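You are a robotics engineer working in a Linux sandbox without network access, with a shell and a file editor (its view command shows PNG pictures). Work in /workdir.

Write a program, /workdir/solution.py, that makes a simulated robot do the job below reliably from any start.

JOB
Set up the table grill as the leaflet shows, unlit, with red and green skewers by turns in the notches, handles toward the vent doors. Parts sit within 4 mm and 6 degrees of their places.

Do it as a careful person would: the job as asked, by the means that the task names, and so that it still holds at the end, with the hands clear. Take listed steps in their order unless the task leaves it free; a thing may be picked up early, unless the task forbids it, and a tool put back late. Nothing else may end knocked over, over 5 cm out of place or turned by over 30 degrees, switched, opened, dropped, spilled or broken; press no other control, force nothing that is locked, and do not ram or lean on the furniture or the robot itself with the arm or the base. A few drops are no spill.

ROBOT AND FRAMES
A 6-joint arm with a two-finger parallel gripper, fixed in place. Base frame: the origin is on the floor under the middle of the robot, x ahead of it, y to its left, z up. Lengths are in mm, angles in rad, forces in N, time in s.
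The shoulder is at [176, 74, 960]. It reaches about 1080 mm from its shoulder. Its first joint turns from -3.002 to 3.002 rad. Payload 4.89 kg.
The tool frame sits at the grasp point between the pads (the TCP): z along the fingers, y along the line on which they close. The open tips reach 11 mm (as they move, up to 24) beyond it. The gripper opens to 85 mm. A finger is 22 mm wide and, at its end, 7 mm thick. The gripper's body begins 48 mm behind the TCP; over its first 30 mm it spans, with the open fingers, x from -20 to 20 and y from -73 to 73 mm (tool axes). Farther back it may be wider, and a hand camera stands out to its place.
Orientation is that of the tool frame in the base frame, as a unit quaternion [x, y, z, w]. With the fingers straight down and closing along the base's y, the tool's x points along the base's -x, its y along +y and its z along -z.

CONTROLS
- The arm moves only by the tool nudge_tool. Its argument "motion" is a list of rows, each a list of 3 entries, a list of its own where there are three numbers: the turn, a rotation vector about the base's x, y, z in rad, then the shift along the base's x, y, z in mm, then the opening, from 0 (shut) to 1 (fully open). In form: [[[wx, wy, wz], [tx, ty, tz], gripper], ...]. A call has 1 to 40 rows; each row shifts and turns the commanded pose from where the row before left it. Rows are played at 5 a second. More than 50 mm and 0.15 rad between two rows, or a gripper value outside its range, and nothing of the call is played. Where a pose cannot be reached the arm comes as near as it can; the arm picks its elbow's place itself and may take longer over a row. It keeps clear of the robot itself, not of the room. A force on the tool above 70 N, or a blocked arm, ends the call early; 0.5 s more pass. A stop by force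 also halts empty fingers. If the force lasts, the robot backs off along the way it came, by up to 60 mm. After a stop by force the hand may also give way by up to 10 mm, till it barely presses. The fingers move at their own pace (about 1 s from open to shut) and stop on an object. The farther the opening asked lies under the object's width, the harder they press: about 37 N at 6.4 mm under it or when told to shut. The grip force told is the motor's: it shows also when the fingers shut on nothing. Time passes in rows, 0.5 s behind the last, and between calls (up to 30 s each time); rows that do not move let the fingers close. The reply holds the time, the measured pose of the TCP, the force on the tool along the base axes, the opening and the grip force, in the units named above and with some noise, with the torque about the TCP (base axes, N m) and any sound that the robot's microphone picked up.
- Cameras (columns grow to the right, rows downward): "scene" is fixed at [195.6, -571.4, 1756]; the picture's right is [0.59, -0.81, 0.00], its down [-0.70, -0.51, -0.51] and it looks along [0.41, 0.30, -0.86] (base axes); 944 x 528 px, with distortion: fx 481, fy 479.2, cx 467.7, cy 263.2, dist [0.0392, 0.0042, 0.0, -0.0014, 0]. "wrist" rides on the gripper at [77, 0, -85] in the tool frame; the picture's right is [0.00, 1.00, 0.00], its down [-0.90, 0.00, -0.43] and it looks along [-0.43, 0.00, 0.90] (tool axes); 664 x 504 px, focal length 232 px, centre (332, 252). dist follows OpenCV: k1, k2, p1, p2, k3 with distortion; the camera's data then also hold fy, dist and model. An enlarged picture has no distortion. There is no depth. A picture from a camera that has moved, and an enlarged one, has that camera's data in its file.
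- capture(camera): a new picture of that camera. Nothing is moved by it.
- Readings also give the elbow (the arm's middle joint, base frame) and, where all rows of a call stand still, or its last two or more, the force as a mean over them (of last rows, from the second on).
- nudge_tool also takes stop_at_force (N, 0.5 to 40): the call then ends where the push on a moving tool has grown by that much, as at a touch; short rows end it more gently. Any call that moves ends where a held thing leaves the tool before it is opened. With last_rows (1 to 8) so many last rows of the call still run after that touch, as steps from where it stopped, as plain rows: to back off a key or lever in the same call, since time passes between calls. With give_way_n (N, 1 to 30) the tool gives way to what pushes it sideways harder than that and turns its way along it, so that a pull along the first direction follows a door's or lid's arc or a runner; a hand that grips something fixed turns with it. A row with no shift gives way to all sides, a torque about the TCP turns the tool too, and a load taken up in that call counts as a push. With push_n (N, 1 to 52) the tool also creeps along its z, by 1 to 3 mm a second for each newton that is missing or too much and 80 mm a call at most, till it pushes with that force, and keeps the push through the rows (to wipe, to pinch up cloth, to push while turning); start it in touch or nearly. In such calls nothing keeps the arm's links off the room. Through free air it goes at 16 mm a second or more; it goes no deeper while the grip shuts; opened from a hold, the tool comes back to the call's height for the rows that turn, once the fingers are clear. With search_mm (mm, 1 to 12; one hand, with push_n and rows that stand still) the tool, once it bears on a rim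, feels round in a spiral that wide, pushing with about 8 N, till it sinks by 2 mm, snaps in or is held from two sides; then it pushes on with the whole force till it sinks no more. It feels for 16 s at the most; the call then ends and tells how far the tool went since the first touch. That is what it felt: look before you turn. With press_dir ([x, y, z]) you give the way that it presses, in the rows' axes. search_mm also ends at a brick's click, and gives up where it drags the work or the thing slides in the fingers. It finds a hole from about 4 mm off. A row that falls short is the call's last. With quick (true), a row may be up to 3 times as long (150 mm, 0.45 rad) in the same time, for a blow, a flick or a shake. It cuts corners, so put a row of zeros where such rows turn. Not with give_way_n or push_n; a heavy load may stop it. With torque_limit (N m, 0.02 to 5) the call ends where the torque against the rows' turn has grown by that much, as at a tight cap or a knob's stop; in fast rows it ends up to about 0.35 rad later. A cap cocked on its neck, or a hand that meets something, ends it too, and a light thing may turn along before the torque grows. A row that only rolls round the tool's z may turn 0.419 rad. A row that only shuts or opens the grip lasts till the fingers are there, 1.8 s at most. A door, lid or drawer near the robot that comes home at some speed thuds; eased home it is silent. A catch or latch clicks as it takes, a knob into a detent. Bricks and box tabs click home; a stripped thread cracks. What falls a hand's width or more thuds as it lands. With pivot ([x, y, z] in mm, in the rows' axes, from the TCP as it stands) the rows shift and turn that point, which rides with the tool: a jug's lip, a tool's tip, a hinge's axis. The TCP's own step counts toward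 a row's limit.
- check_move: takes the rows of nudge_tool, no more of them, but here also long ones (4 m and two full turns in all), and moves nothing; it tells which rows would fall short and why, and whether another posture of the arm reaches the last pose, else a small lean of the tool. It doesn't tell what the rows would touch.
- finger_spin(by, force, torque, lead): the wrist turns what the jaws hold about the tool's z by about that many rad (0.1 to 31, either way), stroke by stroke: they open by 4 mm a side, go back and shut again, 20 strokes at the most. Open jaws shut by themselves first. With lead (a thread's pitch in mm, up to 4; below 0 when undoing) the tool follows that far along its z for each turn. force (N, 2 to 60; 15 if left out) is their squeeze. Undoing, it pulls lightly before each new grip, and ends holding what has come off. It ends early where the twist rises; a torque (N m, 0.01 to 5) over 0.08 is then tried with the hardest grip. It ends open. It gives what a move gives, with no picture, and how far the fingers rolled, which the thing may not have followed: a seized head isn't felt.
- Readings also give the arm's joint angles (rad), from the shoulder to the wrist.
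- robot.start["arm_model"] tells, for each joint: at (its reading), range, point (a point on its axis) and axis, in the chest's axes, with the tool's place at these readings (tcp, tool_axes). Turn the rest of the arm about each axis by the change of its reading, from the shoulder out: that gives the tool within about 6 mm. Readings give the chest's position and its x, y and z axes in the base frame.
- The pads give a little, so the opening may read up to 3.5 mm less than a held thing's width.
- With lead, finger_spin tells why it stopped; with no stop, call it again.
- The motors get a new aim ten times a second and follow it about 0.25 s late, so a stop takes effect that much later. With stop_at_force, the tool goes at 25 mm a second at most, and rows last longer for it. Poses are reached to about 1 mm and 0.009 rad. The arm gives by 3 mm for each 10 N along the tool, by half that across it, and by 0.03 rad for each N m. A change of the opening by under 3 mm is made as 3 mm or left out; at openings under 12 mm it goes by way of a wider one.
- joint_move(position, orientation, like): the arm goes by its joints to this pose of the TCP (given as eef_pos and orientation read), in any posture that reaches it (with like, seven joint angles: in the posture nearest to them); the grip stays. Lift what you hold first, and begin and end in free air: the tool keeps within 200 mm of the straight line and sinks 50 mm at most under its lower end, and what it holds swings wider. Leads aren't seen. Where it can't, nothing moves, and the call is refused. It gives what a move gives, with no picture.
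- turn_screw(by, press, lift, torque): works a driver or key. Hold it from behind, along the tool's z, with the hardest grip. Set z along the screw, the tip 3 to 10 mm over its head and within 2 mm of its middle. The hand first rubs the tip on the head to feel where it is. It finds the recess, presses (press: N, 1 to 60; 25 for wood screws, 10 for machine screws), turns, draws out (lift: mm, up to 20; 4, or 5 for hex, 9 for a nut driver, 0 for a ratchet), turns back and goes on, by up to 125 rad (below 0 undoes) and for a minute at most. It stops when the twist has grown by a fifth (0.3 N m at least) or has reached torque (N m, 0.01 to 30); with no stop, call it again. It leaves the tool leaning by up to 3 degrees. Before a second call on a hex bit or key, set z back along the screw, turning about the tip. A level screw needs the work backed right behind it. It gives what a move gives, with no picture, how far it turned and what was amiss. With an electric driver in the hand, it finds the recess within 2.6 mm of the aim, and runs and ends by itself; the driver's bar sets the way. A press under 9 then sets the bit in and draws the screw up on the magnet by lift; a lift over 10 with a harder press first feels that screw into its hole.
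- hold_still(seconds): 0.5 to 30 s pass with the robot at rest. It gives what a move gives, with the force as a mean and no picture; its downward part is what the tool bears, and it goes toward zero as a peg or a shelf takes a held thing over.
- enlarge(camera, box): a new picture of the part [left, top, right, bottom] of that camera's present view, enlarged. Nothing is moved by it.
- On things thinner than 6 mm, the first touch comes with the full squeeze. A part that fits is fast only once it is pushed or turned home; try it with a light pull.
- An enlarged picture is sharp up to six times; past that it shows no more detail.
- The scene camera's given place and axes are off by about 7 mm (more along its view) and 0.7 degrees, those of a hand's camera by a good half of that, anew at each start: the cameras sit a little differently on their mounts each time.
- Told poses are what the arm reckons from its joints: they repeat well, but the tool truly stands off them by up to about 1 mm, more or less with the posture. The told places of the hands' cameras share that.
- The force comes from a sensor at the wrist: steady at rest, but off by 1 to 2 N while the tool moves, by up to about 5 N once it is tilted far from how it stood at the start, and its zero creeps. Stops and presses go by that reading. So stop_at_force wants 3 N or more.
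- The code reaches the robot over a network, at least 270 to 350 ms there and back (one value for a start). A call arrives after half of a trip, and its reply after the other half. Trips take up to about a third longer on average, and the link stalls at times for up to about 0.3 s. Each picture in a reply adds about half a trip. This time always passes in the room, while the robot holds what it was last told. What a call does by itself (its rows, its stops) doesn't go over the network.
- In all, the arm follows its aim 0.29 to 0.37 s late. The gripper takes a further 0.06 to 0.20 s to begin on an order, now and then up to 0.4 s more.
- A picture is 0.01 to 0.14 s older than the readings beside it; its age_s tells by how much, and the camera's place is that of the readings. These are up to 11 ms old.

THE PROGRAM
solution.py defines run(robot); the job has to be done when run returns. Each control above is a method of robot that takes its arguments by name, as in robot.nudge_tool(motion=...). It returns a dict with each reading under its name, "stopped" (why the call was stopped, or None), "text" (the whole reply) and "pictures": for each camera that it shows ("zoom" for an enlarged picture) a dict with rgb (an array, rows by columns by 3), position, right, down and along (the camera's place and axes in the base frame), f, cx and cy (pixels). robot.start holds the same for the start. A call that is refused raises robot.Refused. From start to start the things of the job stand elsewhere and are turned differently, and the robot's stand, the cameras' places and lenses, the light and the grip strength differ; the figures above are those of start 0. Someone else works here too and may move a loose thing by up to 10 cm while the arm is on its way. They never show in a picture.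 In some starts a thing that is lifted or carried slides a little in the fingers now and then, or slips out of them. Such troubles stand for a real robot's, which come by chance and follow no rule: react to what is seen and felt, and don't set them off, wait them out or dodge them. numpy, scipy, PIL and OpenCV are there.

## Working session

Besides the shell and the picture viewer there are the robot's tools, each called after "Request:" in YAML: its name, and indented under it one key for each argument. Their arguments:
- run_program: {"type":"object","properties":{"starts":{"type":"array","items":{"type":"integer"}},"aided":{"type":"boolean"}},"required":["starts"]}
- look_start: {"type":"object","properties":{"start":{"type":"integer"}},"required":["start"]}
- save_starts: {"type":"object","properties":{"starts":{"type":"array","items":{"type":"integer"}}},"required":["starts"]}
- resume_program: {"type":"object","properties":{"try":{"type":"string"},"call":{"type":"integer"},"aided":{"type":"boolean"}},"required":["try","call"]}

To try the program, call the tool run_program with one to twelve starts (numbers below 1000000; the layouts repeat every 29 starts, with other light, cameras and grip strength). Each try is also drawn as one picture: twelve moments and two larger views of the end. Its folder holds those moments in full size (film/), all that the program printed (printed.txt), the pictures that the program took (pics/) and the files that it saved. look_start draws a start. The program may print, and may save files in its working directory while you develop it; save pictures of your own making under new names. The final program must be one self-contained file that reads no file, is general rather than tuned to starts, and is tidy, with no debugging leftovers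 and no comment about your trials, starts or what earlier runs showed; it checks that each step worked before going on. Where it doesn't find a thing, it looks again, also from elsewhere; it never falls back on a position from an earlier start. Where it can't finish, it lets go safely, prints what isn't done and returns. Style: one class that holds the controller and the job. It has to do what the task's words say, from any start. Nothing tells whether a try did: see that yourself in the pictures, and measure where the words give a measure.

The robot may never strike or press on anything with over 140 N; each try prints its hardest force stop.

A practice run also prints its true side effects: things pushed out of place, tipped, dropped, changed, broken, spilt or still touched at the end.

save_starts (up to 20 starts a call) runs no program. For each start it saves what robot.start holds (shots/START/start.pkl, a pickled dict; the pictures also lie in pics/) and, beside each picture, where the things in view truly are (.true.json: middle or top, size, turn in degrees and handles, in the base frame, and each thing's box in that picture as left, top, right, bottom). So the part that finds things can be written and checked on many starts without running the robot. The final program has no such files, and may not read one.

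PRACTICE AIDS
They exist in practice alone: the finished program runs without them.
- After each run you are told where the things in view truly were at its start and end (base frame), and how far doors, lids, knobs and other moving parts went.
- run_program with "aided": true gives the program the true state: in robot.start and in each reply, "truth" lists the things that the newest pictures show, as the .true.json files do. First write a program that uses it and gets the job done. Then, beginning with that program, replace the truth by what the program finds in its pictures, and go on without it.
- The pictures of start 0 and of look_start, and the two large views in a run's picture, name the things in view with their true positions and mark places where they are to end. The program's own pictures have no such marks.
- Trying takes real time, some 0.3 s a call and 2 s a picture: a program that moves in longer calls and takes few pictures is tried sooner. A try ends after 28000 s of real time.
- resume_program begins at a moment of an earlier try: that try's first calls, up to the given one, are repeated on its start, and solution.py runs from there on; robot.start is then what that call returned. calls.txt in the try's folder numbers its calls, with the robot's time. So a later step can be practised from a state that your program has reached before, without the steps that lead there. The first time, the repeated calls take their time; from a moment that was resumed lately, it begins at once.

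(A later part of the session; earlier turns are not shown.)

```bash
cd /workdir && ls -la . src tmp runs && cat src/a_models.py
```

```text
.:
total 40
drwxr-xr-x  8 agent agent 4096 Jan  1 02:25 .
drwxr-xr-x 22 root  root  4096 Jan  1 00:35 ..
drwxr-xr-x  2 agent agent 4096 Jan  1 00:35 pics
drwxr-xr-x  6 agent agent 4096 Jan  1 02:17 runs
drwxr-xr-x 21 agent agent 4096 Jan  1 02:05 shots
-rw-r--r--  1 agent agent 3573 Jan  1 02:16 solution.py
drwxr-xr-x  2 agent agent 4096 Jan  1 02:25 src
drwxr-xr-x  3 agent agent 4096 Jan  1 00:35 start0
drwxr-xr-x  2 agent agent 4096 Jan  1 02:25 tmp

runs:
total 24
drwxr-xr-x 6 agent agent 4096 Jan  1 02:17 .
drwxr-xr-x 8 agent agent 4096 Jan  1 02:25 ..
drwxr-xr-x 4 agent agent 4096 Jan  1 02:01 002_start0
drwxr-xr-x 4 agent agent 4096 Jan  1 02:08 004_start3
drwxr-xr-x 4 agent agent 4096 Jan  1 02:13 005_start3
drwxr-xr-x 4 agent agent 4096 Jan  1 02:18 006_start3

src:
total 48
drwxr-xr-x 2 agent agent  4096 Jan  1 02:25 .
drwxr-xr-x 8 agent agent  4096 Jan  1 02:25 ..
-rw-r--r-- 1 agent agent 16554 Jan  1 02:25 a_models.py
-rw-r--r-- 1 agent agent 16642 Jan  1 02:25 b_vision.py

tmp:
total 17788
drwxr-xr-x 2 agent agent    4096 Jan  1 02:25 .
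drwxr-xr-x 8 agent agent    4096 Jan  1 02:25 ..
-rw-r--r-- 1 agent agent     471 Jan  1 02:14 P.pkl
-rw-r--r-- 1 agent agent    1190 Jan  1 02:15 P2.pkl
-rw-r--r-- 1 agent agent 1224752 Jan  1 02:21 a.png
-rw-r--r-- 1 agent agent 3781572 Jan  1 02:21 b.png
-rw-r--r-- 1 agent agent    2117 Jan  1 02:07 base.py
-rw-r--r-- 1 agent agent    1181 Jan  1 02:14 c1.py
-rw-r--r-- 1 agent agent    2426 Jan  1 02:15 c2.py
-rw-r--r-- 1 agent agent     647 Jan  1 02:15 c3.py
-rw-r--r-- 1 agent agent    2801 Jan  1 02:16 c4.py
-rw-r--r-- 1 agent agent     492 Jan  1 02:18 c5.py
-rw-r--r-- 1 agent agent     635 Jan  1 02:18 c6.py
-rw-r--r-- 1 agent agent    1584 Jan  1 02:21 c7.py
-rw-r--r-- 1 agent agent    1070 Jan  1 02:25 dev.py
-rw-r--r-- 1 agent agent 2520429 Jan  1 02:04 leaflet.png
-rw-r--r-- 1 agent agent 1671459 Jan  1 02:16 m.png
-rw-r--r-- 1 agent agent 4553828 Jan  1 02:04 m0.png
-rw-r--r-- 1 agent agent 4370201 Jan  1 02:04 m1.png
-rw-r--r-- 1 agent agent    4939 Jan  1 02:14 meas.py
-rw-r--r-- 1 agent agent     858 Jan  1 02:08 mont.py
-rw-r--r-- 1 agent agent     988 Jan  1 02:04 rect.py
-rw-r--r-- 1 agent agent     506 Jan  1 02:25 t1.py
-rw-r--r-- 1 agent agent    1415 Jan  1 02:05 tab.py
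"""Sets up the table grill as its leaflet shows.

Every part has a wire model that is found in the hand camera's pictures and fitted to their edges.
Grasps and paths are checked against the fitted models, tight fits are felt home, and each part is
looked at again once it is let go. Lengths are in mm; poses are 4x4 matrices in the base frame.
"""
import functools
import itertools
from types import SimpleNamespace as Record

import cv2
import numpy as np
from numpy.linalg import inv, norm
from scipy.spatial import ConvexHull
from scipy.spatial.transform import Rotation

UP = np.array([0.0, 0.0, 1.0])
SIDES = (-1, 1)


# ---------------------------------------------------------------- poses

def pose(axes=np.eye(3), place=(0, 0, 0)):
    result = np.eye(4)
    result[:3, :3], result[:3, 3] = axes, place
    return result


def shift(x=0.0, y=0.0, z=0.0):
    return pose(place=(x, y, z))


def twist(six):
    """The pose of a shift (mm) and a rotation vector (rad)."""
    return pose(cv2.Rodrigues(np.array(six[3:], float))[0], six[:3])


def turn(axis, degrees):
    return twist(np.r_[0, 0, 0, np.eye(3)["xyz".index(axis)] * np.radians(degrees)])


def carry(frame, points):
    return np.asarray(points, float) @ frame[:3, :3].T + frame[:3, 3]


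def spin(a, b):
    """The rotation vector that turns pose a into pose b."""
    return Rotation.from_matrix(b[:3, :3] @ a[:3, :3].T).as_rotvec()


def apart(a, b):
    """Millimetres and degrees between two poses."""
    cosine = ((a[:3, :3] * b[:3, :3]).sum() - 1) / 2
    return norm(a[:3, 3] - b[:3, 3]), np.degrees(np.arccos(np.clip(cosine, -1, 1)))


def slant(direction):
    """Degrees between a unit vector and the vertical."""
    return np.degrees(np.arccos(np.clip(direction[2], -1, 1)))


def heading(direction):
    return np.degrees(np.arctan2(direction[1], direction[0]))


def unit(vectors):
    return vectors / np.maximum(norm(vectors, axis=-1, keepdims=True), 1e-9)


DOWN = turn("y", 180)


# ---------------------------------------------------------------- convex bodies

def block(x0, x1, y0, y1, z0, z1):
    return np.array(list(itertools.product((x0, x1), (y0, y1), (z0, z1))), float)


def drum(radius, z0, z1, sides=16):
    angles = np.arange(sides) * 2 * np.pi / sides
    return np.array([(radius * np.cos(a), radius * np.sin(a), z) for z in (z0, z1) for a in angles])


def solid(bodies):
    """The faces of some convex bodies, each given by its corners."""
    faces = [np.unique(ConvexHull(body).equations.round(5) + 0.0, axis=0) for body in bodies]
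    return Record(planes=np.vstack(faces), first=np.cumsum([0] + [len(f) for f in faces[:-1]]))


def skin(bodies, step):
    """Points on the surface of some convex bodies."""
    points = []
    for body in bodies:
        for a, b, c in body[ConvexHull(body).simplices]:
            count = int(max(norm(a - b), norm(b - c), norm(c - a)) / step) + 1
            i, j = np.triu_indices(count + 1)
            points.append(a + np.outer(i, b - a) / count + np.outer(count - j, c - a) / count)
    points = np.vstack(points)
    keep = np.unique(np.round(points / (0.6 * step)), axis=0, return_index=True)[1]
    return np.vstack([points[keep], *bodies])


def depths(body, points):
    """How far each point is outside a solid (below 0: inside)."""
    heights = points @ body.planes[:, :3].T + body.planes[:, 3]
    return np.maximum.reduceat(heights, body.first, axis=1).min(1)


def hides(body, points, eye, slack):
    """Which of the points a solid, shrunk by slack, hides from the eye."""
    heights = points @ body.planes[:, :3].T + body.planes[:, 3] + slack
    rates = body.planes[:, :3] @ eye + body.planes[:, 3] + slack - heights
    times = -heights / np.where(np.abs(rates) < 1e-9, 1e-9, rates)
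    enter = np.maximum.reduceat(np.where(rates <= -1e-9, times, 0), body.first, axis=1)
    leave = np.minimum.reduceat(np.where(rates > -1e-9, times, 1), body.first, axis=1)
    return (np.maximum(enter, 0) < np.minimum(leave, 1)).any(1)


# ---------------------------------------------------------------- wire models
# An edge point is a row: place, direction, and the radius of the rod whose outline it marks.

def line(a, b, step=5.0, radius=0.0):
    a, b = np.array(a, float), np.array(b, float)
    count = max(2, int(norm(b - a) / step))
    places = a + np.outer((np.arange(count) + 0.75) / (count + 0.5), b - a)
    return np.c_[places, np.tile(unit(b - a), (count, 1)), np.full(count, radius)]


def rod(a, b, radius, step=5.0):
    return np.vstack([line(a, b, step, side * radius) for side in SIDES])


def loop(corners, step=5.0):
    return np.vstack([line(a, b, step) for a, b in zip(corners, np.roll(corners, 1, axis=0))])


def oblong(x0, x1, y0, y1, z, step=5.0):
    return loop([(x0, y0, z), (x1, y0, z), (x1, y1, z), (x0, y1, z)], step)


def cage(x0, x1, y0, y1, z0, z1, step=5.0):
    posts = [line((x, y, z0), (x, y, z1), step) for x in (x0, x1) for y in (y0, y1)]
    return np.vstack([oblong(x0, x1, y0, y1, z0, step), oblong(x0, x1, y0, y1, z1, step), *posts])


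def hoop(frame, radius, count=32):
    a = np.arange(count) * 2 * np.pi / count
    outward, along = np.c_[np.cos(a), np.sin(a), 0 * a], np.c_[-np.sin(a), np.cos(a), 0 * a]
    return np.c_[carry(frame, radius * outward), along @ frame[:3, :3].T, 0 * a]


def patch(colour, xs, ys, zs):
    return [(colour, point) for point in itertools.product(xs, ys, zs)]


def model(edges, bodies, spots=(), rests=(np.eye(4),), twins=(np.eye(4),), span=360, skin_step=5.0):
    """rests: the ways it lies on a top; twins: turns that leave it as it is; span: its distinct yaws."""
    corners = np.vstack(bodies)
    middle = (corners.min(0) + corners.max(0)) / 2
    return Record(edges=np.vstack(edges), bodies=bodies, solid=solid(bodies), skin=skin(bodies, skin_step),
                  corners=corners, middle=middle, radius=norm(corners - middle, axis=1).max(),
                  colours=[c for c, _ in spots], spots=np.array([p for _, p in spots], float).reshape(-1, 3),
                  rests=rests, twins=twins, span=span)


HALF_TURN = (np.eye(4), turn("z", 180))
RIM = 110.0
MAT_THICKNESS = 8.0
NOTCHES = (-95, -57, -19, 19, 57, 95)


def grill_model():
    """Origin under the middle of the body, x along it, the vent doors toward -y."""
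    edges = [hoop(shift(0, 107.4, 85.7), 27.9), hoop(shift(0, 107.4, 85.7), 24.0)]
    bodies = [block(-135, 135, -77, 77, 0, 28), carry(shift(0, 107.4), drum(22, 61, 65.7))]
    for k in range(12):
        bodies.append(carry(shift(0, 107.4) @ turn("z", 30 * k), block(24.2, 27.5, -7, 7, 78, 85.7)))
    for s in SIDES:
        edges += [line((-110, s * 53.9, RIM), (110, s * 53.9, RIM), 7),
                  line((s * 110.3, -40, RIM), (s * 110.3, 40, RIM), 5)]
        bodies += [block(-135, 135, s * 54, s * 77, 0, RIM), block(s * 124.4, s * 135, -77, 77, 0, RIM),
                   block(s * 110.3, s * 135, -40, 40, 0, RIM), block(s * 110.3, s * 135, -77, 77, 0, 100),
                   block(s * 60 - 32.7, s * 60 + 32.7, -86.4, -76, 22, 26)]
        for z in (91.8, 81.9, 21.8):
            edges += [line((-118, s * 77.6, z), (118, s * 77.6, z), 12),
                      line((s * 135.7, -60, z), (s * 135.7, 60, z), 12)]
        for t in SIDES:
            lip, inner, outer = (s * 60 + t * x for x in (21.0, 29.0, 32.7))
            edges += [line((s * 119.9, t * 77.6, 25), (s * 119.9, t * 77.6, 80), 8),
                      line((s * 135.7, t * 62.2, 25), (s * 135.7, t * 62.2, 80), 8),
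                      oblong(s * 110.3, s * 124.2, t * 40, t * 53, RIM, 4)[3:],
                      line((outer, -86.4, 61.7), (outer, -78, 61.7), 3),
                      line((inner, -82.6, 61.7), (inner, -78, 61.7), 3),
                      line((lip, -82.6, 61.7), (inner, -82.6, 61.7), 3),
                      line((outer, -86.4, 25), (outer, -86.4, 60), 7),
                      line((lip, -86.4, 30), (lip, -86.4, 60), 7)]
            bodies += [block(inner, outer, -86.4, -76, 22, 61.7), block(lip, outer, -86.4, -82.6, 22, 61.7)]
    return model(edges, bodies, skin_step=20)


def rim_model():
    """The grill as it looks from afar."""
    edges = [oblong(-134.6, 134.6, -76.8, 76.8, 108, 10), oblong(-110.3, 110.3, -54, 54, RIM, 10),
             hoop(shift(0, 107.4, 85.7), 27.9, 16)]
    spots = patch("cream", range(-120, 121, 40), (-66, 66), [RIM]) + patch("cream", (-123, 123), (-25, 25), [RIM])
    return model(edges, [block(-134, 134, -76, 76, 0, 107)], spots + patch("dark", (-8, 8), (107, 118), [66]),
                 skin_step=40)


def pan_model():
    bodies = [block(-109, 109, -52, 52, 0, 2), block(-20, 20, -6, 6, 2, 20)]
    for s in SIDES:
        bodies += [block(-109, 109, s * 50.5, s * 52, 0, 22), block(s * 107.5, s * 109, -52, 52, 0, 22)]
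    edges = [oblong(-108.3, 108.3, -51.5, 51.5, 21.8), oblong(-19.6, 19.6, -5.6, 5.6, 19.7, 6)]
    return model(edges, bodies, twins=HALF_TURN, span=180, skin_step=7)


def grate_model():
    edges = [cage(-108.8, 108.8, -51.8, 51.8, 0, 4.7, 8), oblong(-5.7, 5.7, -19.8, 19.8, 22.5, 7)]
    for k, s, t in itertools.product(range(-6, 7), SIDES, SIDES):
        edges.append(line((k * 14.57 + s * 3.1, t * 6, 4.7), (k * 14.57 + s * 3.1, t * 42, 4.7), 18))
    spots = patch("dark", range(-90, 91, 45), (-48, 0, 48), [5]) + patch("dark", (-105, 105), (-25, 25), [5])
    return model(edges, [block(-109, 109, -52, 52, 0, 5), block(-6, 6, -20, 20, 5, 23)], spots,
                 twins=HALF_TURN, span=180, skin_step=7)


def log_model():
    body = drum(15.5, -40, 40, 6)[:, [2, 0, 1]]
    edges = [loop(body[:6]), loop(body[6:])] + [line(a, b) for a, b in zip(body[:6], body[6:])]
    spots = patch("dark", (-33, -11, 11, 33), (-11, 11), [7.8]) + patch("dark", (-33, 0, 33), [0], [13.4])
    twins = [half @ turn("x", 60 * k) for half in HALF_TURN for k in range(6)]
    return model(edges, [body], spots, [shift(z=13.4)], twins, 180)


def on_knob(degrees, z=0.0):
    """A door that lies on its knob, the plate rising by so many degrees toward its top edge."""
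    return shift(0, 24, z + 1.3) @ turn("x", 90 - degrees)


ON_BACK = shift(0, -27, 1.5) @ turn("x", -90)


def door_model():
    """Origin in the middle of the plate's lower edge, the knob toward -y."""
    edges = [cage(-27.9, 27.9, -1.3, 1.3, 0.1, 53.8, 4), cage(-7.5, 7.5, -21, -1.5, 37.5, 52.5, 5)]
    for x, y in itertools.product((-12, 0, 12), (-1.5, 1.5)):
        edges.append(loop([(x - 2.4, y, 8), (x + 2.4, y, 8), (x + 2.4, y, 28), (x - 2.4, y, 28)], 5))
    spots = patch("brass", (-21, 21), (-1.5, 1.5), (6, 20, 34, 48)) + patch("brass", (-8, 8), [1.5], (35, 47))
    rests = [on_knob(28), on_knob(17), on_knob(38, -8), on_knob(28, -8), on_knob(0, 20), on_knob(-13, 24), ON_BACK,
             np.eye(4)]
    return model(edges, [block(-28, 28, -1.5, 1.5, 0, 54), block(-8, 8, -21.5, -1.5, 37, 53)], spots, rests,
                 skin_step=4)


def stand_model():
    edges = [oblong(-32.5, 32.5, -5.2, 5.2, 22, 3), rod((-28, 0, 22), (28, 0, 22), 2.0, 4)]
    return model(edges, [block(-33, 33, -5.5, 5.5, 0, 22)], twins=HALF_TURN, span=180)


def rail_model():
    ends = [-124] + [x + s * 6.7 for x in NOTCHES for s in SIDES] + [124]
    edges = [oblong(a, b, -6, 6, 22, 4) for a, b in zip(ends[::2], ends[1::2])]
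    edges += [oblong(-124, 124, -6, 6, 0, 16)] + [line((x, y, 0), (x, y, 22)) for x in (-124, 124) for y in (-6, 6)]
    edges += [line((x, y, 13), (x + s * 6.7, y, 22)) for x in NOTCHES for s in SIDES for y in (-6, 6)]
    bodies = [block(-124, 124, -6, 6, 0, 13)] + [block(a, b, -6, 6, 0, 22) for a, b in zip(ends[::2], ends[1::2])]
    return model(edges, bodies, twins=HALF_TURN, span=180)


def pot_model():
    edges = [hoop(shift(z=52), 22.9), hoop(shift(z=52), 20.7), hoop(shift(z=1.5), 22.9),
             rod((0, 0, 4), (0, 0, 50), 23, 4)]
    spots = [("brown", p) for p in drum(22, 52, 52, 8)[:8]] + [("brown", p) for p in drum(23, 15, 35, 8)]
    return model(edges, [drum(23, 0, 52)], spots, [np.eye(4), shift(0, 6, -2) @ turn("x", 16)],
                 [turn("z", a) for a in range(0, 360, 15)])


def skewer_model(colour):
    """Origin in the middle of the food, the tip toward +y."""
    edges = [oblong(-4.35, 4.35, -113.6, -81.3, 0.7, 3), rod((0, -80, 0), (0, -33, 0), 1.4),
             rod((0, 34, 0), (0, 60, 0), 0.7)]
    bodies = [block(-4.35, 4.35, -113.6, -81.3, -1.2, 1.2), block(-0.7, 0.7, -82, 71, -0.7, 0.7)]
    spots = patch("wood", [0], (-108, -98, -88), [1.2])
    for y, tint in ((-21.6, colour), (0, "red"), (21.6, colour)):
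        if tint == "red":
            edges.append(cage(-10.2, 10.2, y - 10.2, y + 10.2, -9.3, 9.3))
            bodies.append(block(-10.3, 10.3, y - 10.3, y + 10.3, -9.6, 9.6))
        else:
            edges += [hoop(shift(x, y) @ turn("y", 90), 9.6, 12) for x in (-10.7, 10.7)]
            edges.append(rod((-10, y, 0), (10, y, 0), 9.8))
            bodies.append(carry(shift(y=y) @ turn("y", 90), drum(9.8, -10.8, 10.8, 8)))
        spots += patch(tint, (-5, 5), (y - 4, y + 4), [9.6])
    return model(edges, bodies, spots, [shift(z=10)], (np.eye(4), turn("y", 180)))


def mat_model():
    spots = patch("grey", range(-430, 431, 86), (-155, 155), [0]) + patch("wood", (-460, 460), (-100, 0, 100), [-8])
    return model([oblong(-445, 445, -164.5, 164.5, -2, 15)], [block(-445, 445, -164.5, 164.5, -8, 0)], spots,
                 span=180, skin_step=200)


def leaflet_model():
    """Origin in the middle of the sheet's lower edge."""
    sheet = turn("x", -38)
    corners = carry(sheet, [(-210, 0, 297), (-210, 0, 0), (210, 0, 0), (210, 0, 297)])
    edges = [line(corners[1], corners[2], 10)] + [line(carry(sheet, (x, 0, 0)), carry(sheet, (x, 0, 70)))
                                                  for x in (-210, 210)]
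    spots = [("white", p) for p in carry(sheet, [(x, 0, 16) for x in range(-190, 191, 38)])]
    spots += patch("wood", range(-190, 191, 76), [-12], [0])
    return model(edges, [np.vstack([corners, [(-210, 200, 0), (210, 200, 0)]])], spots,
                 [shift(z=-MAT_THICKNESS)], skin_step=200)


MODELS = {"grill": grill_model(), "rim": rim_model(), "mat": mat_model(), "leaflet": leaflet_model(),
          "stand": stand_model(), "ash pan": pan_model(), "fire grate": grate_model(), "log": log_model(),
          "vent door": door_model(), "rail": rail_model(), "glaze pot": pot_model(),
          "red skewer": skewer_model("red"), "green skewer": skewer_model("green")}


# ---------------------------------------------------------------- the hand

FULL_OPENING = 85.0
CAMERA = shift(77, 0, -85) @ turn("y", -25.5) @ turn("z", 90)
PAD_EDGES = np.vstack([edge for s in SIDES for edge in (
    line((11, s * 48.6, -25), (11, s * 48.6, 5), 2), line((11, s * 43.6, -25), (11, s * 43.6, 5), 2),
    line((11, s * 43.6, -26.5), (11, s * 48.6, -26.5), 1), line((9.8, s * 43, 9.8), (9.8, s * 48.6, 9.8), 1),
    line((7, s * 42.5, 11), (-7, s * 42.5, 11), 2), line((-11, s * 42.5, 5), (-11, s * 42.5, -20), 2))])


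def tip_reach(width):
    """How far the finger tips stand beyond the TCP at this opening."""
    return np.sqrt(57.5 ** 2 - (width / 2 - 5.5) ** 2) - 33.0


def link(a, b, radius, half_depth):
    """A finger link between two pivots (y, z) of the tool frame."""
    ends = drum(radius, -half_depth, half_depth, 8)[:, [2, 0, 1]]
    return np.vstack([ends + (0, *a), ends + (0, *b)])


@functools.lru_cache(maxsize=None)
def hand_model(width):
    y, tip = width / 2, tip_reach(width)
    swing = 0.8 * (1 - width / FULL_OPENING)
    knuckle = (30.6 + 31.7 * np.cos(swing - 0.12), -83.5 + 31.7 * np.sin(swing - 0.12))
    elbow, root = (y + 24.3, tip - 50.5), (y + 7.5, tip - 44.5)
    finger = [np.vstack([block(-11, 11, y, y + 6.7, tip - 37.5, tip - 3), block(-8, 8, y, y + 6.7, tip - 3, tip)]),
              np.vstack([block(-7.5, 7.5, y, y + 11.5, tip - 6, tip - 7),
                         block(-7.5, 7.5, y, y + 13.5, tip - 12, tip - 43)]),
              link(root, elbow, 6.3, 13.5), link(elbow, knuckle, 6.3, 13.5), link(root, (13.2, -77.5), 6.5, 19.5)]
    fingers = [body * (1, s, 1) for body in finger for s in SIDES]
    palm = [np.vstack([block(-19, 19, -22, 22, -48, -49), block(-19, 19, -42, 42, -75, -100)]),
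            drum(39, -200, -100), block(-56, -33, -22, 22, -122, -82), block(38, 76, -6, 6, -126, -100),
            carry(CAMERA, block(-14, 14, -14, 14, -27, -1))]
    return Record(bodies=fingers + palm[:1], solid=solid(fingers + palm[:1]),
                  skin=np.vstack([skin(fingers[:4], 4), skin(fingers[4:], 7), skin(palm, 12)]))
```

```bash
cd /workdir && cat src/b_vision.py && cat tmp/dev.py && cat tmp/base.py && cat tmp/mont.py && cat tmp/tab.py
```

```text
# ---------------------------------------------------------------- pictures

def make_view(picture, mount=np.eye(4), tool=None, width=FULL_OPENING):
    """A picture with its camera; mount corrects the told camera, tool tells where the fingers are."""
    rgb, f = np.ascontiguousarray(picture["rgb"], np.uint8), float(picture["f"])
    centre = np.array([picture["cx"], picture["cy"]], float) - 0.5
    if picture.get("dist") is not None:
        lens, plain = ([[f, 0, centre[0]], [0, fy, centre[1]], [0, 0, 1]] for fy in (picture.get("fy", f), f))
        rgb = cv2.undistort(rgb, np.array(lens), np.array(picture["dist"], float), None, np.array(plain))
    left, _, right = np.linalg.svd(np.c_[picture["right"], picture["down"], picture["along"]])
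    told = pose(left @ right, picture["position"])
    image = cv2.GaussianBlur(255 * (rgb / np.float32(255)) ** 0.7, (0, 0), 0.8)
    slopes = [cv2.Sobel(image, cv2.CV_32F, dx, 1 - dx, scale=1 / 8) for dx in (1, 0)]
    grain = float(np.median(norm(slopes[0][::3, ::3], axis=2)))
    view = Record(rgb=rgb, image=image, slopes=slopes, grain=grain, f=f, centre=centre, told=told,
                  camera=told @ mount, tool=tool, width=width, tints=None)
    view.free = free_pixels(view)
    return view


def project(view, points):
    local = carry(inv(view.camera), points)
    return view.f * local[..., :2] / np.maximum(local[..., 2:], 1.0) + view.centre


def blank(mask, view, bodies, frame):
    for body in bodies:
        outline = cv2.convexHull(np.clip(project(view, carry(frame, body)), -2e4, 2e4).astype(np.int32))
        cv2.fillConvexPoly(mask, outline, 0)


def free_pixels(view):
    """Where the hand is not in the picture."""
    mask = np.ones(view.rgb.shape[:2], np.uint8)
    if view.tool is not None:
        blank(mask, view, hand_model(round(view.width)).bodies, view.tool)
    return cv2.erode(mask, np.ones((9, 9)), borderValue=0, borderType=cv2.BORDER_CONSTANT)


def tints(view):
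    """For each colour that a model names, where the picture shows it."""
    if view.tints is None:
        r, g, b = np.moveaxis(cv2.GaussianBlur(view.rgb.astype(np.float32), (0, 0), 1.0) + 4, 2, 0)
        light = (r + g + b) / 3
        usual = np.percentile(light[::4, ::4], 70)
        plain = (np.abs(r / g - 1) < 0.17) & (np.abs(b / g - 1) < 0.2)
        masks = {"red": (r > 1.7 * g) & (b > 0.7 * g), "green": (g > 1.05 * r) & (g > 1.35 * b),
                 "brown": (r > 1.25 * g) & (r > 1.35 * b) & (light < 0.85 * usual),
                 "brass": (b < 0.5 * g) & (r < 1.6 * g) & (r > g),
                 "wood": (r > 1.03 * g) & (r < 1.6 * g) & (b < 0.82 * g) & (b > 0.35 * g),
                 "cream": (r > 1.03 * g) & (r < 1.35 * g) & (b < 0.95 * g) & (b > 0.66 * g) & (light > usual),
                 "dark": (light < 0.6 * usual) & (r < 1.35 * g), "grey": plain & (light > 0.4 * usual),
                 "white": plain & (light > usual)}
        view.tints = {name: mask.astype(np.uint8) for name, mask in masks.items()}
    return view.tints


def sample(image, pixels):
    pixels = pixels.astype(np.float32)
    return cv2.remap(image, pixels[..., 0], pixels[..., 1], cv2.INTER_LINEAR, borderMode=cv2.BORDER_REPLICATE)


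def in_sight(view, points, covers):
    """Which points the picture shows; covers are (solid, pose, slack)."""
    pixels = project(view, points)
    size = np.array(view.rgb.shape[1::-1])
    seen = (pixels > 5).all(1) & (pixels < size - 6).all(1)
    if view.tool is not None:
        covers = [*covers, (hand_model(round(view.width)).solid, view.tool, -1.2)]
    for body, frame, slack in covers:
        if seen.any():
            back = inv(frame)
            seen[seen] = ~hides(body, carry(back, points[seen]), carry(back, view.camera[:3, 3]), slack)
    return seen


def outline(edges, frame, eye):
    """Places and directions of a model's edge points as the eye sees them."""
    points, along = carry(frame, edges[:, :3]), edges[:, 3:6] @ frame[:3, :3].T
    across = np.cross(along, unit(eye - points))
    return points + edges[:, 6:] * unit(across), along, norm(across, axis=1) > 0.3


def match(view, edges, frame, covers, reach):
    """For each edge point in sight, the likeliest edge of the picture within reach (mm) across it."""
    points, along, usable = outline(edges, frame, view.camera[:3, 3])
    usable[usable] = in_sight(view, points[usable], covers)
    if usable.sum() < 3:
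        return None
    points, along = points[usable], along[usable]
    pixels = project(view, points)
    along = unit(project(view, points + along) - pixels)
    normal = along[:, ::-1] * (1, -1)
    scale = carry(inv(view.camera), points)[:, 2] / view.f
    span = np.maximum(reach / scale, 2.0)
    step = max(0.5, span.max() / 24)
    offsets = step * np.arange(-int(span.max() / step) - 2, int(span.max() / step) + 3)
    across = lengthwise = 0
    for slide in (-2, 0, 2):
        grid = pixels[:, None] + offsets[:, None] * normal[:, None] + slide * along[:, None]
        dx, dy = sample(view.slopes[0], grid), sample(view.slopes[1], grid)
        across = across + (dx * normal[:, None, :1] + dy * normal[:, None, 1:]) / 3
        lengthwise = lengthwise + (dx * along[:, None, :1] + dy * along[:, None, 1:]) / 3
    slope = norm(across, axis=2)
    clean = np.clip((slope - 1.5 * norm(lengthwise, axis=2) - 1.5 * view.grain) / (4 + 2 * view.grain), 0, None)
    peaks = (slope[:, 1:-1] >= slope[:, 2:]) & (slope[:, 1:-1] >= slope[:, :-2])
    merit = peaks * clean[:, 1:-1] ** 0.4 * np.exp(-(offsets[1:-1] / span[:, None]) ** 2)
    rows, best = np.arange(len(points)), merit.argmax(1) + 1
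    before, top, after = (slope[rows, best + k] for k in (-1, 0, 1))
    found = offsets[best] + step * np.clip((before - after) / np.minimum(2 * (before + after - 2 * top), -1e-6), -1, 1)
    return Record(view=view, points=carry(inv(frame), points), normal=normal, scale=scale, offset=found,
                  pixels=pixels + found[:, None] * normal, trust=np.minimum(clean[rows, best], 1) * (merit.max(1) > 0))


def misfit(found, frame, reach):
    """Points, their misses (mm), each miss's gradient by the point's place, and robust weights."""
    view, points = found.view, carry(frame, found.points)
    miss = ((project(view, points) - found.pixels) * found.normal).sum(1) * found.scale
    local = carry(inv(view.camera), points)
    slope = np.c_[found.normal, -(found.normal * local[:, :2]).sum(1) / local[:, 2]] @ view.camera[:3, :3].T
    noise = np.hypot(0.2, 0.4 * found.scale)
    weight = found.trust / (1 + (miss / np.maximum(reach / 3, noise)) ** 2) / noise ** 2
    return points, miss, slope, weight * min(1.0, 40 / len(miss))


def jacobian(points, slope, frame):
    """How the misses change with a twist of the points about this frame's axes."""
    return np.c_[slope @ frame[:3, :3], np.cross(points - frame[:3, 3], slope) @ frame[:3, :3]]


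def firmness(spread):
    """The prior of a twist that is known to within so many mm and degrees."""
    return np.diag(1 / np.r_[spread[:3], np.radians(spread[3:])] ** 2)


def refine(shape, start, views, covers, spread, reaches=(4, 2.5, 1.5, 1), axes=None):
    """Fits a model to the pictures; spread is the doubt in its start pose, about the frame axes."""
    if axes is None:
        axes = shift(*carry(start, shape.middle))
    prior, change, frame = firmness(spread), np.zeros(6), start
    for reach in reaches:
        found = [match(view, shape.edges, frame, [(shape.solid, frame, 0.6), *covers], reach) for view in views]
        for _ in range(3):
            normal, gradient = prior.copy(), prior @ change
            for item in filter(None, found):
                points, miss, slope, weight = misfit(item, frame, reach)
                rows = jacobian(points, slope, pose(axes[:3, :3], carry(axes, change[:3])))
                normal += rows.T @ (rows * weight[:, None])
                gradient += rows.T @ (weight * miss)
            change = change - np.linalg.solve(normal, gradient)
            frame = axes @ twist(change) @ inv(axes) @ start
    return frame


def agreement(shape, frame, views, covers):
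    """0 to 1: how well the pictures show the model at this pose, by its edges and its colours."""
    covers = [(shape.solid, frame, 0.6), *covers]
    hits, tinted = [], []
    for view in views:
        found = match(view, shape.edges, frame, covers, 1.0)
        if found is not None:
            hits += list(found.trust * np.exp(-(found.offset / np.hypot(1.0, 0.8 / found.scale)) ** 2))
        if len(shape.spots):
            spots = carry(frame, shape.spots)
            pixels = project(view, spots).round().astype(int)
            tinted += [tints(view)[shape.colours[i]][pixels[i, 1], pixels[i, 0]]
                       for i in np.flatnonzero(in_sight(view, spots, covers))]
    edge_share = sum(hits) / (len(hits) + 10)
    return edge_share * (0.4 + 0.6 * np.mean(tinted)) if tinted else edge_share


# ---------------------------------------------------------------- searching a top

BINS = 12


def make_chart(views, ground, area, cell=2.5, masked=()):
    """The pictures laid on the level planes over an area (x0, x1, y0, y1) of the ground frame."""
    rim = int(135 / cell)
    size = np.array([(area[1] - area[0]) / cell, (area[3] - area[2]) / cell], int) + 1
    masks = [view.free.copy() for view in views]
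    for mask, view in zip(masks, views):
        for bodies, frame in masked:
            blank(mask, view, bodies, frame)
    return Record(views=views, masks=masks, ground=ground, cell=cell, size=size, rim=rim, layers={},
                  corner=np.array(area[::2], float))


def layer(chart, height):
    """Maps of the edges by direction and of the colours, for things at this height."""
    if height not in chart.layers:
        size = tuple(int(n) for n in chart.size + 2 * chart.rim)
        fine, cell = (2 * size[0], 2 * size[1]), chart.cell / 2
        origin = chart.corner - chart.rim * chart.cell - cell / 2
        grid = np.array([[cell, 0, origin[0]], [0, cell, origin[1]], [0, 0, height], [0, 0, 1]])
        maps, count = {}, np.full(size[::-1], 0.02, np.float32)
        for view, mask in zip(chart.views, chart.masks):
            lens = np.array([[view.f, 0, view.centre[0]], [0, view.f, view.centre[1]], [0, 0, 1]])
            warp = lens @ (inv(view.camera) @ chart.ground @ grid)[:3]
            lay = functools.partial(cv2.warpPerspective, M=warp, dsize=fine,
                                    flags=cv2.INTER_LINEAR | cv2.WARP_INVERSE_MAP)
            shrink = functools.partial(cv2.resize, dsize=size, interpolation=cv2.INTER_AREA)
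            pixels = cell * view.f / max(view.camera[2, 3] - chart.ground[2, 3] - height, 50)
            image = lay(cv2.GaussianBlur(view.image, (0, 0), max(0.3, 0.45 * pixels)))
            dx, dy = (cv2.Sobel(image, cv2.CV_32F, k, 1 - k, scale=1 / 8) for k in (1, 0))
            xx, xy, yy = (cv2.transform(a * b, np.ones((1, 3))) for a, b in ((dx, dx), (dx, dy), (dy, dy)))
            strength = np.clip(np.sqrt(xx + yy) / (7 * min(1, pixels) ** 0.7) - 0.3, 0, 1)
            angle = np.arctan2(2 * xy, xx - yy) / 2
            valid = shrink(lay(mask).astype(np.float32))
            count += valid
            for k in range(BINS):
                off = np.abs((angle - np.float32((k / BINS - 0.5) * np.pi)) % np.float32(np.pi) - np.float32(np.pi / 2))
                answer = cv2.dilate(strength * np.clip(1.6 - off * 4, 0, 1), np.ones((3, 3)))
                maps[k] = maps.get(k, 0) + valid * shrink(answer)
            for name, tint in tints(view).items():
                maps[name] = maps.get(name, 0) + valid * shrink(lay(tint).astype(np.float32))
        chart.layers[height] = {key: (total + 0.005) / count for key, total in maps.items()}
    return chart.layers[height]


def template(shape, rest):
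    """The level edges and the coloured spots of a resting model that show from above."""
    def shown(points):
        eyes = [carry(inv(rest), (300 * x, 300 * y, 2000)) for x in SIDES for y in SIDES]
        return ~np.any([hides(shape.solid, carry(inv(rest), points), eye, 0.6) for eye in eyes], axis=0)
    points, along, usable = outline(shape.edges, rest, 1e5 * UP)
    keep = np.flatnonzero(usable & (np.abs(along[:, 2]) < 0.7) & shown(points))
    keep = keep[np.linspace(0, len(keep) - 1, min(len(keep), 72)).astype(int)]
    spots = carry(rest, shape.spots)
    lit = np.flatnonzero(shown(spots)) if len(spots) else []
    return points[keep], np.arctan2(along[keep, 0], -along[keep, 1]), spots[lit], [shape.colours[i] for i in lit]


def sweep(shape, chart, count, floors=(0,), rests=None):
    """The likeliest poses of a model that rests on one of the floors, best first, with their scores."""
    width, height = chart.size
    step = np.clip(np.degrees(2 * chart.cell / shape.radius), 2, 10)
    guesses = []
    for floor, rest in itertools.product(floors, rests or shape.rests):
        rest = shift(z=floor) @ rest
        rest = shift(*-carry(rest, shape.middle)[:2]) @ rest
        points, normals, spots, colours = template(shape, rest)
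        places = np.vstack([points, spots])
        layers = [layer(chart, 8 * round((z - 4) / 8) + 4) for z in places[:, 2]]
        for yaw in np.arange(0, shape.span, step):
            cells = np.clip(np.round(carry(turn("z", yaw), places)[:, :2] / chart.cell).astype(int) + chart.rim,
                            0, 2 * chart.rim)
            keys = [*np.round((normals + np.radians(yaw)) * BINS / np.pi).astype(int) % BINS, *colours]
            totals = np.zeros((2, height, width), np.float32)
            for index, ((i, j), key, maps) in enumerate(zip(cells, keys, layers)):
                totals[int(index >= len(points))] += maps[key][j:j + height, i:i + width]
            score = totals[0] / len(points)
            if colours:
                score *= 0.3 + 0.7 * totals[1] / len(colours)
            for _ in range(min(count, 4)):
                _, best, _, cell = cv2.minMaxLoc(score)
                cv2.circle(score, cell, int(15 / chart.cell), 0, -1)
                guesses.append((best, chart.ground @ shift(*chart.corner + chart.cell * np.array(cell))
                                @ turn("z", yaw) @ rest))
    chosen = []
    for score, frame in sorted(guesses, key=lambda guess: -guess[0]):
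        if all(mm > 9 or degrees > 14 for mm, degrees in (offset(shape, frame, other) for _, other in chosen)):
            chosen.append((score, frame))
            if len(chosen) == count:
                break
    return chosen


def nearest_twin(shape, frame, other):
    """The pose that puts the model where frame does and is turned the least from other."""
    return max((frame @ twin for twin in shape.twins), key=lambda t: (t[:3, :3] * other[:3, :3]).sum())


def offset(shape, frame, other):
    """Millimetres and degrees by which a model at one pose is off another."""
    twin = nearest_twin(shape, frame, other)
    return norm(carry(twin, shape.middle) - carry(other, shape.middle)), apart(twin, other)[1]


def calibrate(views, grill, mount, reaches):
    """Fits the grill's pose and the hand camera's mount together; the open pads are in every picture."""
    shape = MODELS["grill"]
    prior = np.zeros((12, 12))
    prior[:6, :6], prior[6:, 6:] = firmness([50, 50, 50, 0.02, 0.02, 20]), firmness([6, 6, 6, 0.6, 0.6, 0.6])
    for reach in reaches:
        found = [(match(v, shape.edges, grill, [(shape.solid, grill, 0.6)], reach), None) for v in views]
        for view in views:
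            bare = Record(**{**vars(view), "tool": None})
            found.append((match(bare, PAD_EDGES, view.tool, [], reach / 2), view))
        for _ in range(4):
            known = np.r_[np.zeros(6), mount[:3, 3], spin(np.eye(4), mount)]
            normal, gradient = prior.copy(), prior @ known
            for item, owner in found:
                if item is None:
                    continue
                item.view.camera = item.view.told @ mount
                points, miss, slope, weight = misfit(item, owner.tool if owner else grill, reach)
                rows = np.c_[jacobian(points, slope, grill) * (owner is None),
                             -jacobian(points, slope, item.view.camera)]
                weight = weight / (len(views) if owner else 1)
                normal += rows.T @ (rows * weight[:, None])
                gradient += rows.T @ (weight * miss)
            change = -np.linalg.solve(normal, gradient)
            grill, mount = grill @ twist(change[:6]), mount @ twist(change[6:])
        for view in views:
            view.camera = view.told @ mount
    return grill, mount
import sys, glob, json, pickle, time
exec(open('/workdir/src/a_models.py').read()); exec(open('/workdir/src/b_vision.py').read())
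from mont import mont
np.set_printoptions(suppress=True,precision=2,linewidth=170)
def pic(run,n):
    f=glob.glob(f'/workdir/runs/{run:03d}_*/pics/{n:03d}_*.png')[0]
    c=json.load(open(f[:-4]+'.json')); c['rgb']=cv2.imread(f)[...,::-1]; return c
def overlay(view,items,covers=()):
    im=(255*(view.rgb[...,::-1]/255)**.7).astype(np.uint8).copy()
    for it in items:
        shape,frame=it[:2]; col=it[2] if len(it)>2 else (0,255,0)
        pts,_,ok=outline(shape.edges,frame,view.camera[:3,3]); pts=pts[ok]
        for u in project(view,pts[in_sight(view,pts,[(shape.solid,frame,.6),*covers])]):
            cv2.circle(im,tuple((u*16).astype(int)),14,col,-1,cv2.LINE_AA,4)
    return im
def true_grill(s):
    g=json.load(open(f'/workdir/shots/{s}/pics/000_scene.true.json'))['things'][0]
    return shift(*g['centre'][:2],748)@turn('z',g['yaw'])@shift(0,-25,0)
def six(T): return np.r_[T[:3,3],np.degrees(spin(np.eye(4),T))].round(2)
import numpy as np, pickle, json
from scipy.spatial.transform import Rotation as Rot
def Rz(a): return Rot.from_euler('z',a,degrees=True).as_matrix()
def Rx(a): return Rot.from_euler('x',a,degrees=True).as_matrix()
def Ry(a): return Rot.from_euler('y',a,degrees=True).as_matrix()
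DOWN=np.array([[-1,0,0],[0,1,0],[0,0,-1.]])
class X:
    def __init__(s,robot):
        s.r=robot; s.last=robot.start; s.g=1.0; s.log=[]
        g=[t for t in robot.start['truth'] if t['name']=='table grill'][0]
        s.R=Rz(g['yaw']); s.o=np.array(g['centre']); s.o[2]=748
    def pose(s): return np.array(s.last['eef_pos'],float),Rot.from_quat(s.last['orientation']).as_matrix()
    def go(s,p,R,g=None,**kw):
        p=s.R@np.array(p,float)+s.o; R=s.R@R
        p0,R0=s.pose()
        if g is not None: s.g=g
        w=Rot.from_matrix(R@R0.T).as_rotvec(); d=p-p0
        n=int(max(np.linalg.norm(w)/.13,np.linalg.norm(d)/40))+1
        s.last=s.r.nudge_tool(motion=[[list(w/n),list(d/n),s.g]]*n+[[[0,0,0],[0,0,0],s.g]],**kw)
        p1,R1=s.pose()
        print('go',(s.R.T@(p1-s.o)).round(1),'err',(p1-p).round(1),np.degrees(Rot.from_matrix(R1@R.T).as_rotvec()).round(2),s.last['stopped'],list(s.last.get('pictures',{})),s.last['joint angles'],s.last['gripper_width'],s.last['contact_force'])
    def tool(s,az,lean=0):
        # camera looks toward azimuth az (G frame); lean>0 tips the fingers further that way
        return Rz(az)@Ry(-lean)@DOWN
    def view(s,target,dist,az,lean):
        R=s.tool(az,lean); al=R@np.array([-.43,0,.903]); c=np.array(target)-al*dist
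        s.go(c-R@np.array([77,0,-85]),R)
    def keep(s,r):
        s.log.append({k:v for k,v in r.items() if k!='pictures'}|{'eef':s.last['eef_pos'],'q':s.last['orientation']})
    def zoom(s,k,cam='wrist',c=(332,252)):
        w,h=(332/k,252/k) if cam=='wrist' else (472/k,264/k)
        r=s.r.enlarge(camera=cam,box=[int(c[0]-w),int(c[1]-h),int(c[0]+w),int(c[1]+h)]); s.keep(r); return r
    def proj(s,pic,p):
        d=np.array(p)-pic['position']; z=d@pic['along']
        return pic['cx']+pic['f']*(d@pic['right'])/z,pic['cy']+pic['f']*(d@pic['down'])/z
import cv2, sys, numpy as np, glob
def mont(files,out,cols=2,scale=1.0):
    ims=[cv2.imread(f) if isinstance(f,str) else f for f in files]
    h=max(i.shape[0] for i in ims); w=max(i.shape[1] for i in ims)
    rows=(len(ims)+cols-1)//cols
    M=np.zeros((rows*h,cols*w,3),np.uint8)
    for k,i in enumerate(ims):
        i=i.copy()
        if isinstance(files[k],str): cv2.putText(i,files[k].split('/')[-1][:-4],(4,14),0,.5,(0,255,255),1)
        M[k//cols*h:k//cols*h+i.shape[0],k%cols*w:k%cols*w+i.shape[1]]=i
    if scale!=1: M=cv2.resize(M,None,fx=scale,fy=scale,interpolation=cv2.INTER_AREA)
    cv2.imwrite(out,M)
if __name__=='__main__':
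    run=glob.glob(f'/workdir/runs/{int(sys.argv[1]):03d}_*')[0]
    fs=[glob.glob(f'{run}/pics/{int(n):03d}_*.png')[0] for n in sys.argv[4:]]
    mont(fs,'/workdir/tmp/m.png',int(sys.argv[2]),float(sys.argv[3]))
import json, numpy as np, pickle, glob, os
for s in range(19):
    if not os.path.exists(f'shots/{s}'): continue
    th=json.load(open(f'shots/{s}/pics/000_scene.true.json'))['things']
    for t in json.load(open(f'shots/{s}/pics/000_wrist.true.json'))['things']:
        if not any(t['centre']==u['centre'] for u in th): th.append(t)
    d=pickle.load(open(f'shots/{s}/start.pkl','rb'))
    g=[t for t in th if t['name']=='table grill'][0]
    a=np.radians(g['yaw']); R=np.array([[np.cos(a),-np.sin(a),0],[np.sin(a),np.cos(a),0],[0,0,1]])
    o=np.array(g['centre']); o[2]=g['foot_top_z'][0]
    print('==',s,g['centre'],g['yaw'],g['size'],'eef',d['eef_pos'],d['orientation'],'chest',d['chest position'],'base in G',(R.T@(np.array([60,0,d['chest position'][2]])-o)).round(), 'j',d['joint angles'])
    print('   cam',(R.T@(d['pictures']['scene']['position']-o)).round(),d['pictures']['scene']['f'],d['pictures']['scene']['rgb'].shape,d['pictures']['wrist']['f'],d['pictures']['wrist']['rgb'].shape, d['pictures']['wrist'].get('dist'))
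    out={}
    for t in th:
        if t is g: continue
        p=(R.T@(np.array(t['centre'])-o)).round().astype(int).tolist()
        out.setdefault(t['name'],[]).append(f"{p} y{(t['yaw']-g['yaw']+180)%360-180:.0f}"+(f" t{t['tilt']}" if t['tilt'] not in(0,90) or 'door' in t['name'] else ''))
    print('   '+' | '.join(f"{k.split()[0]}: "+', '.join(v) for k,v in out.items()))
```

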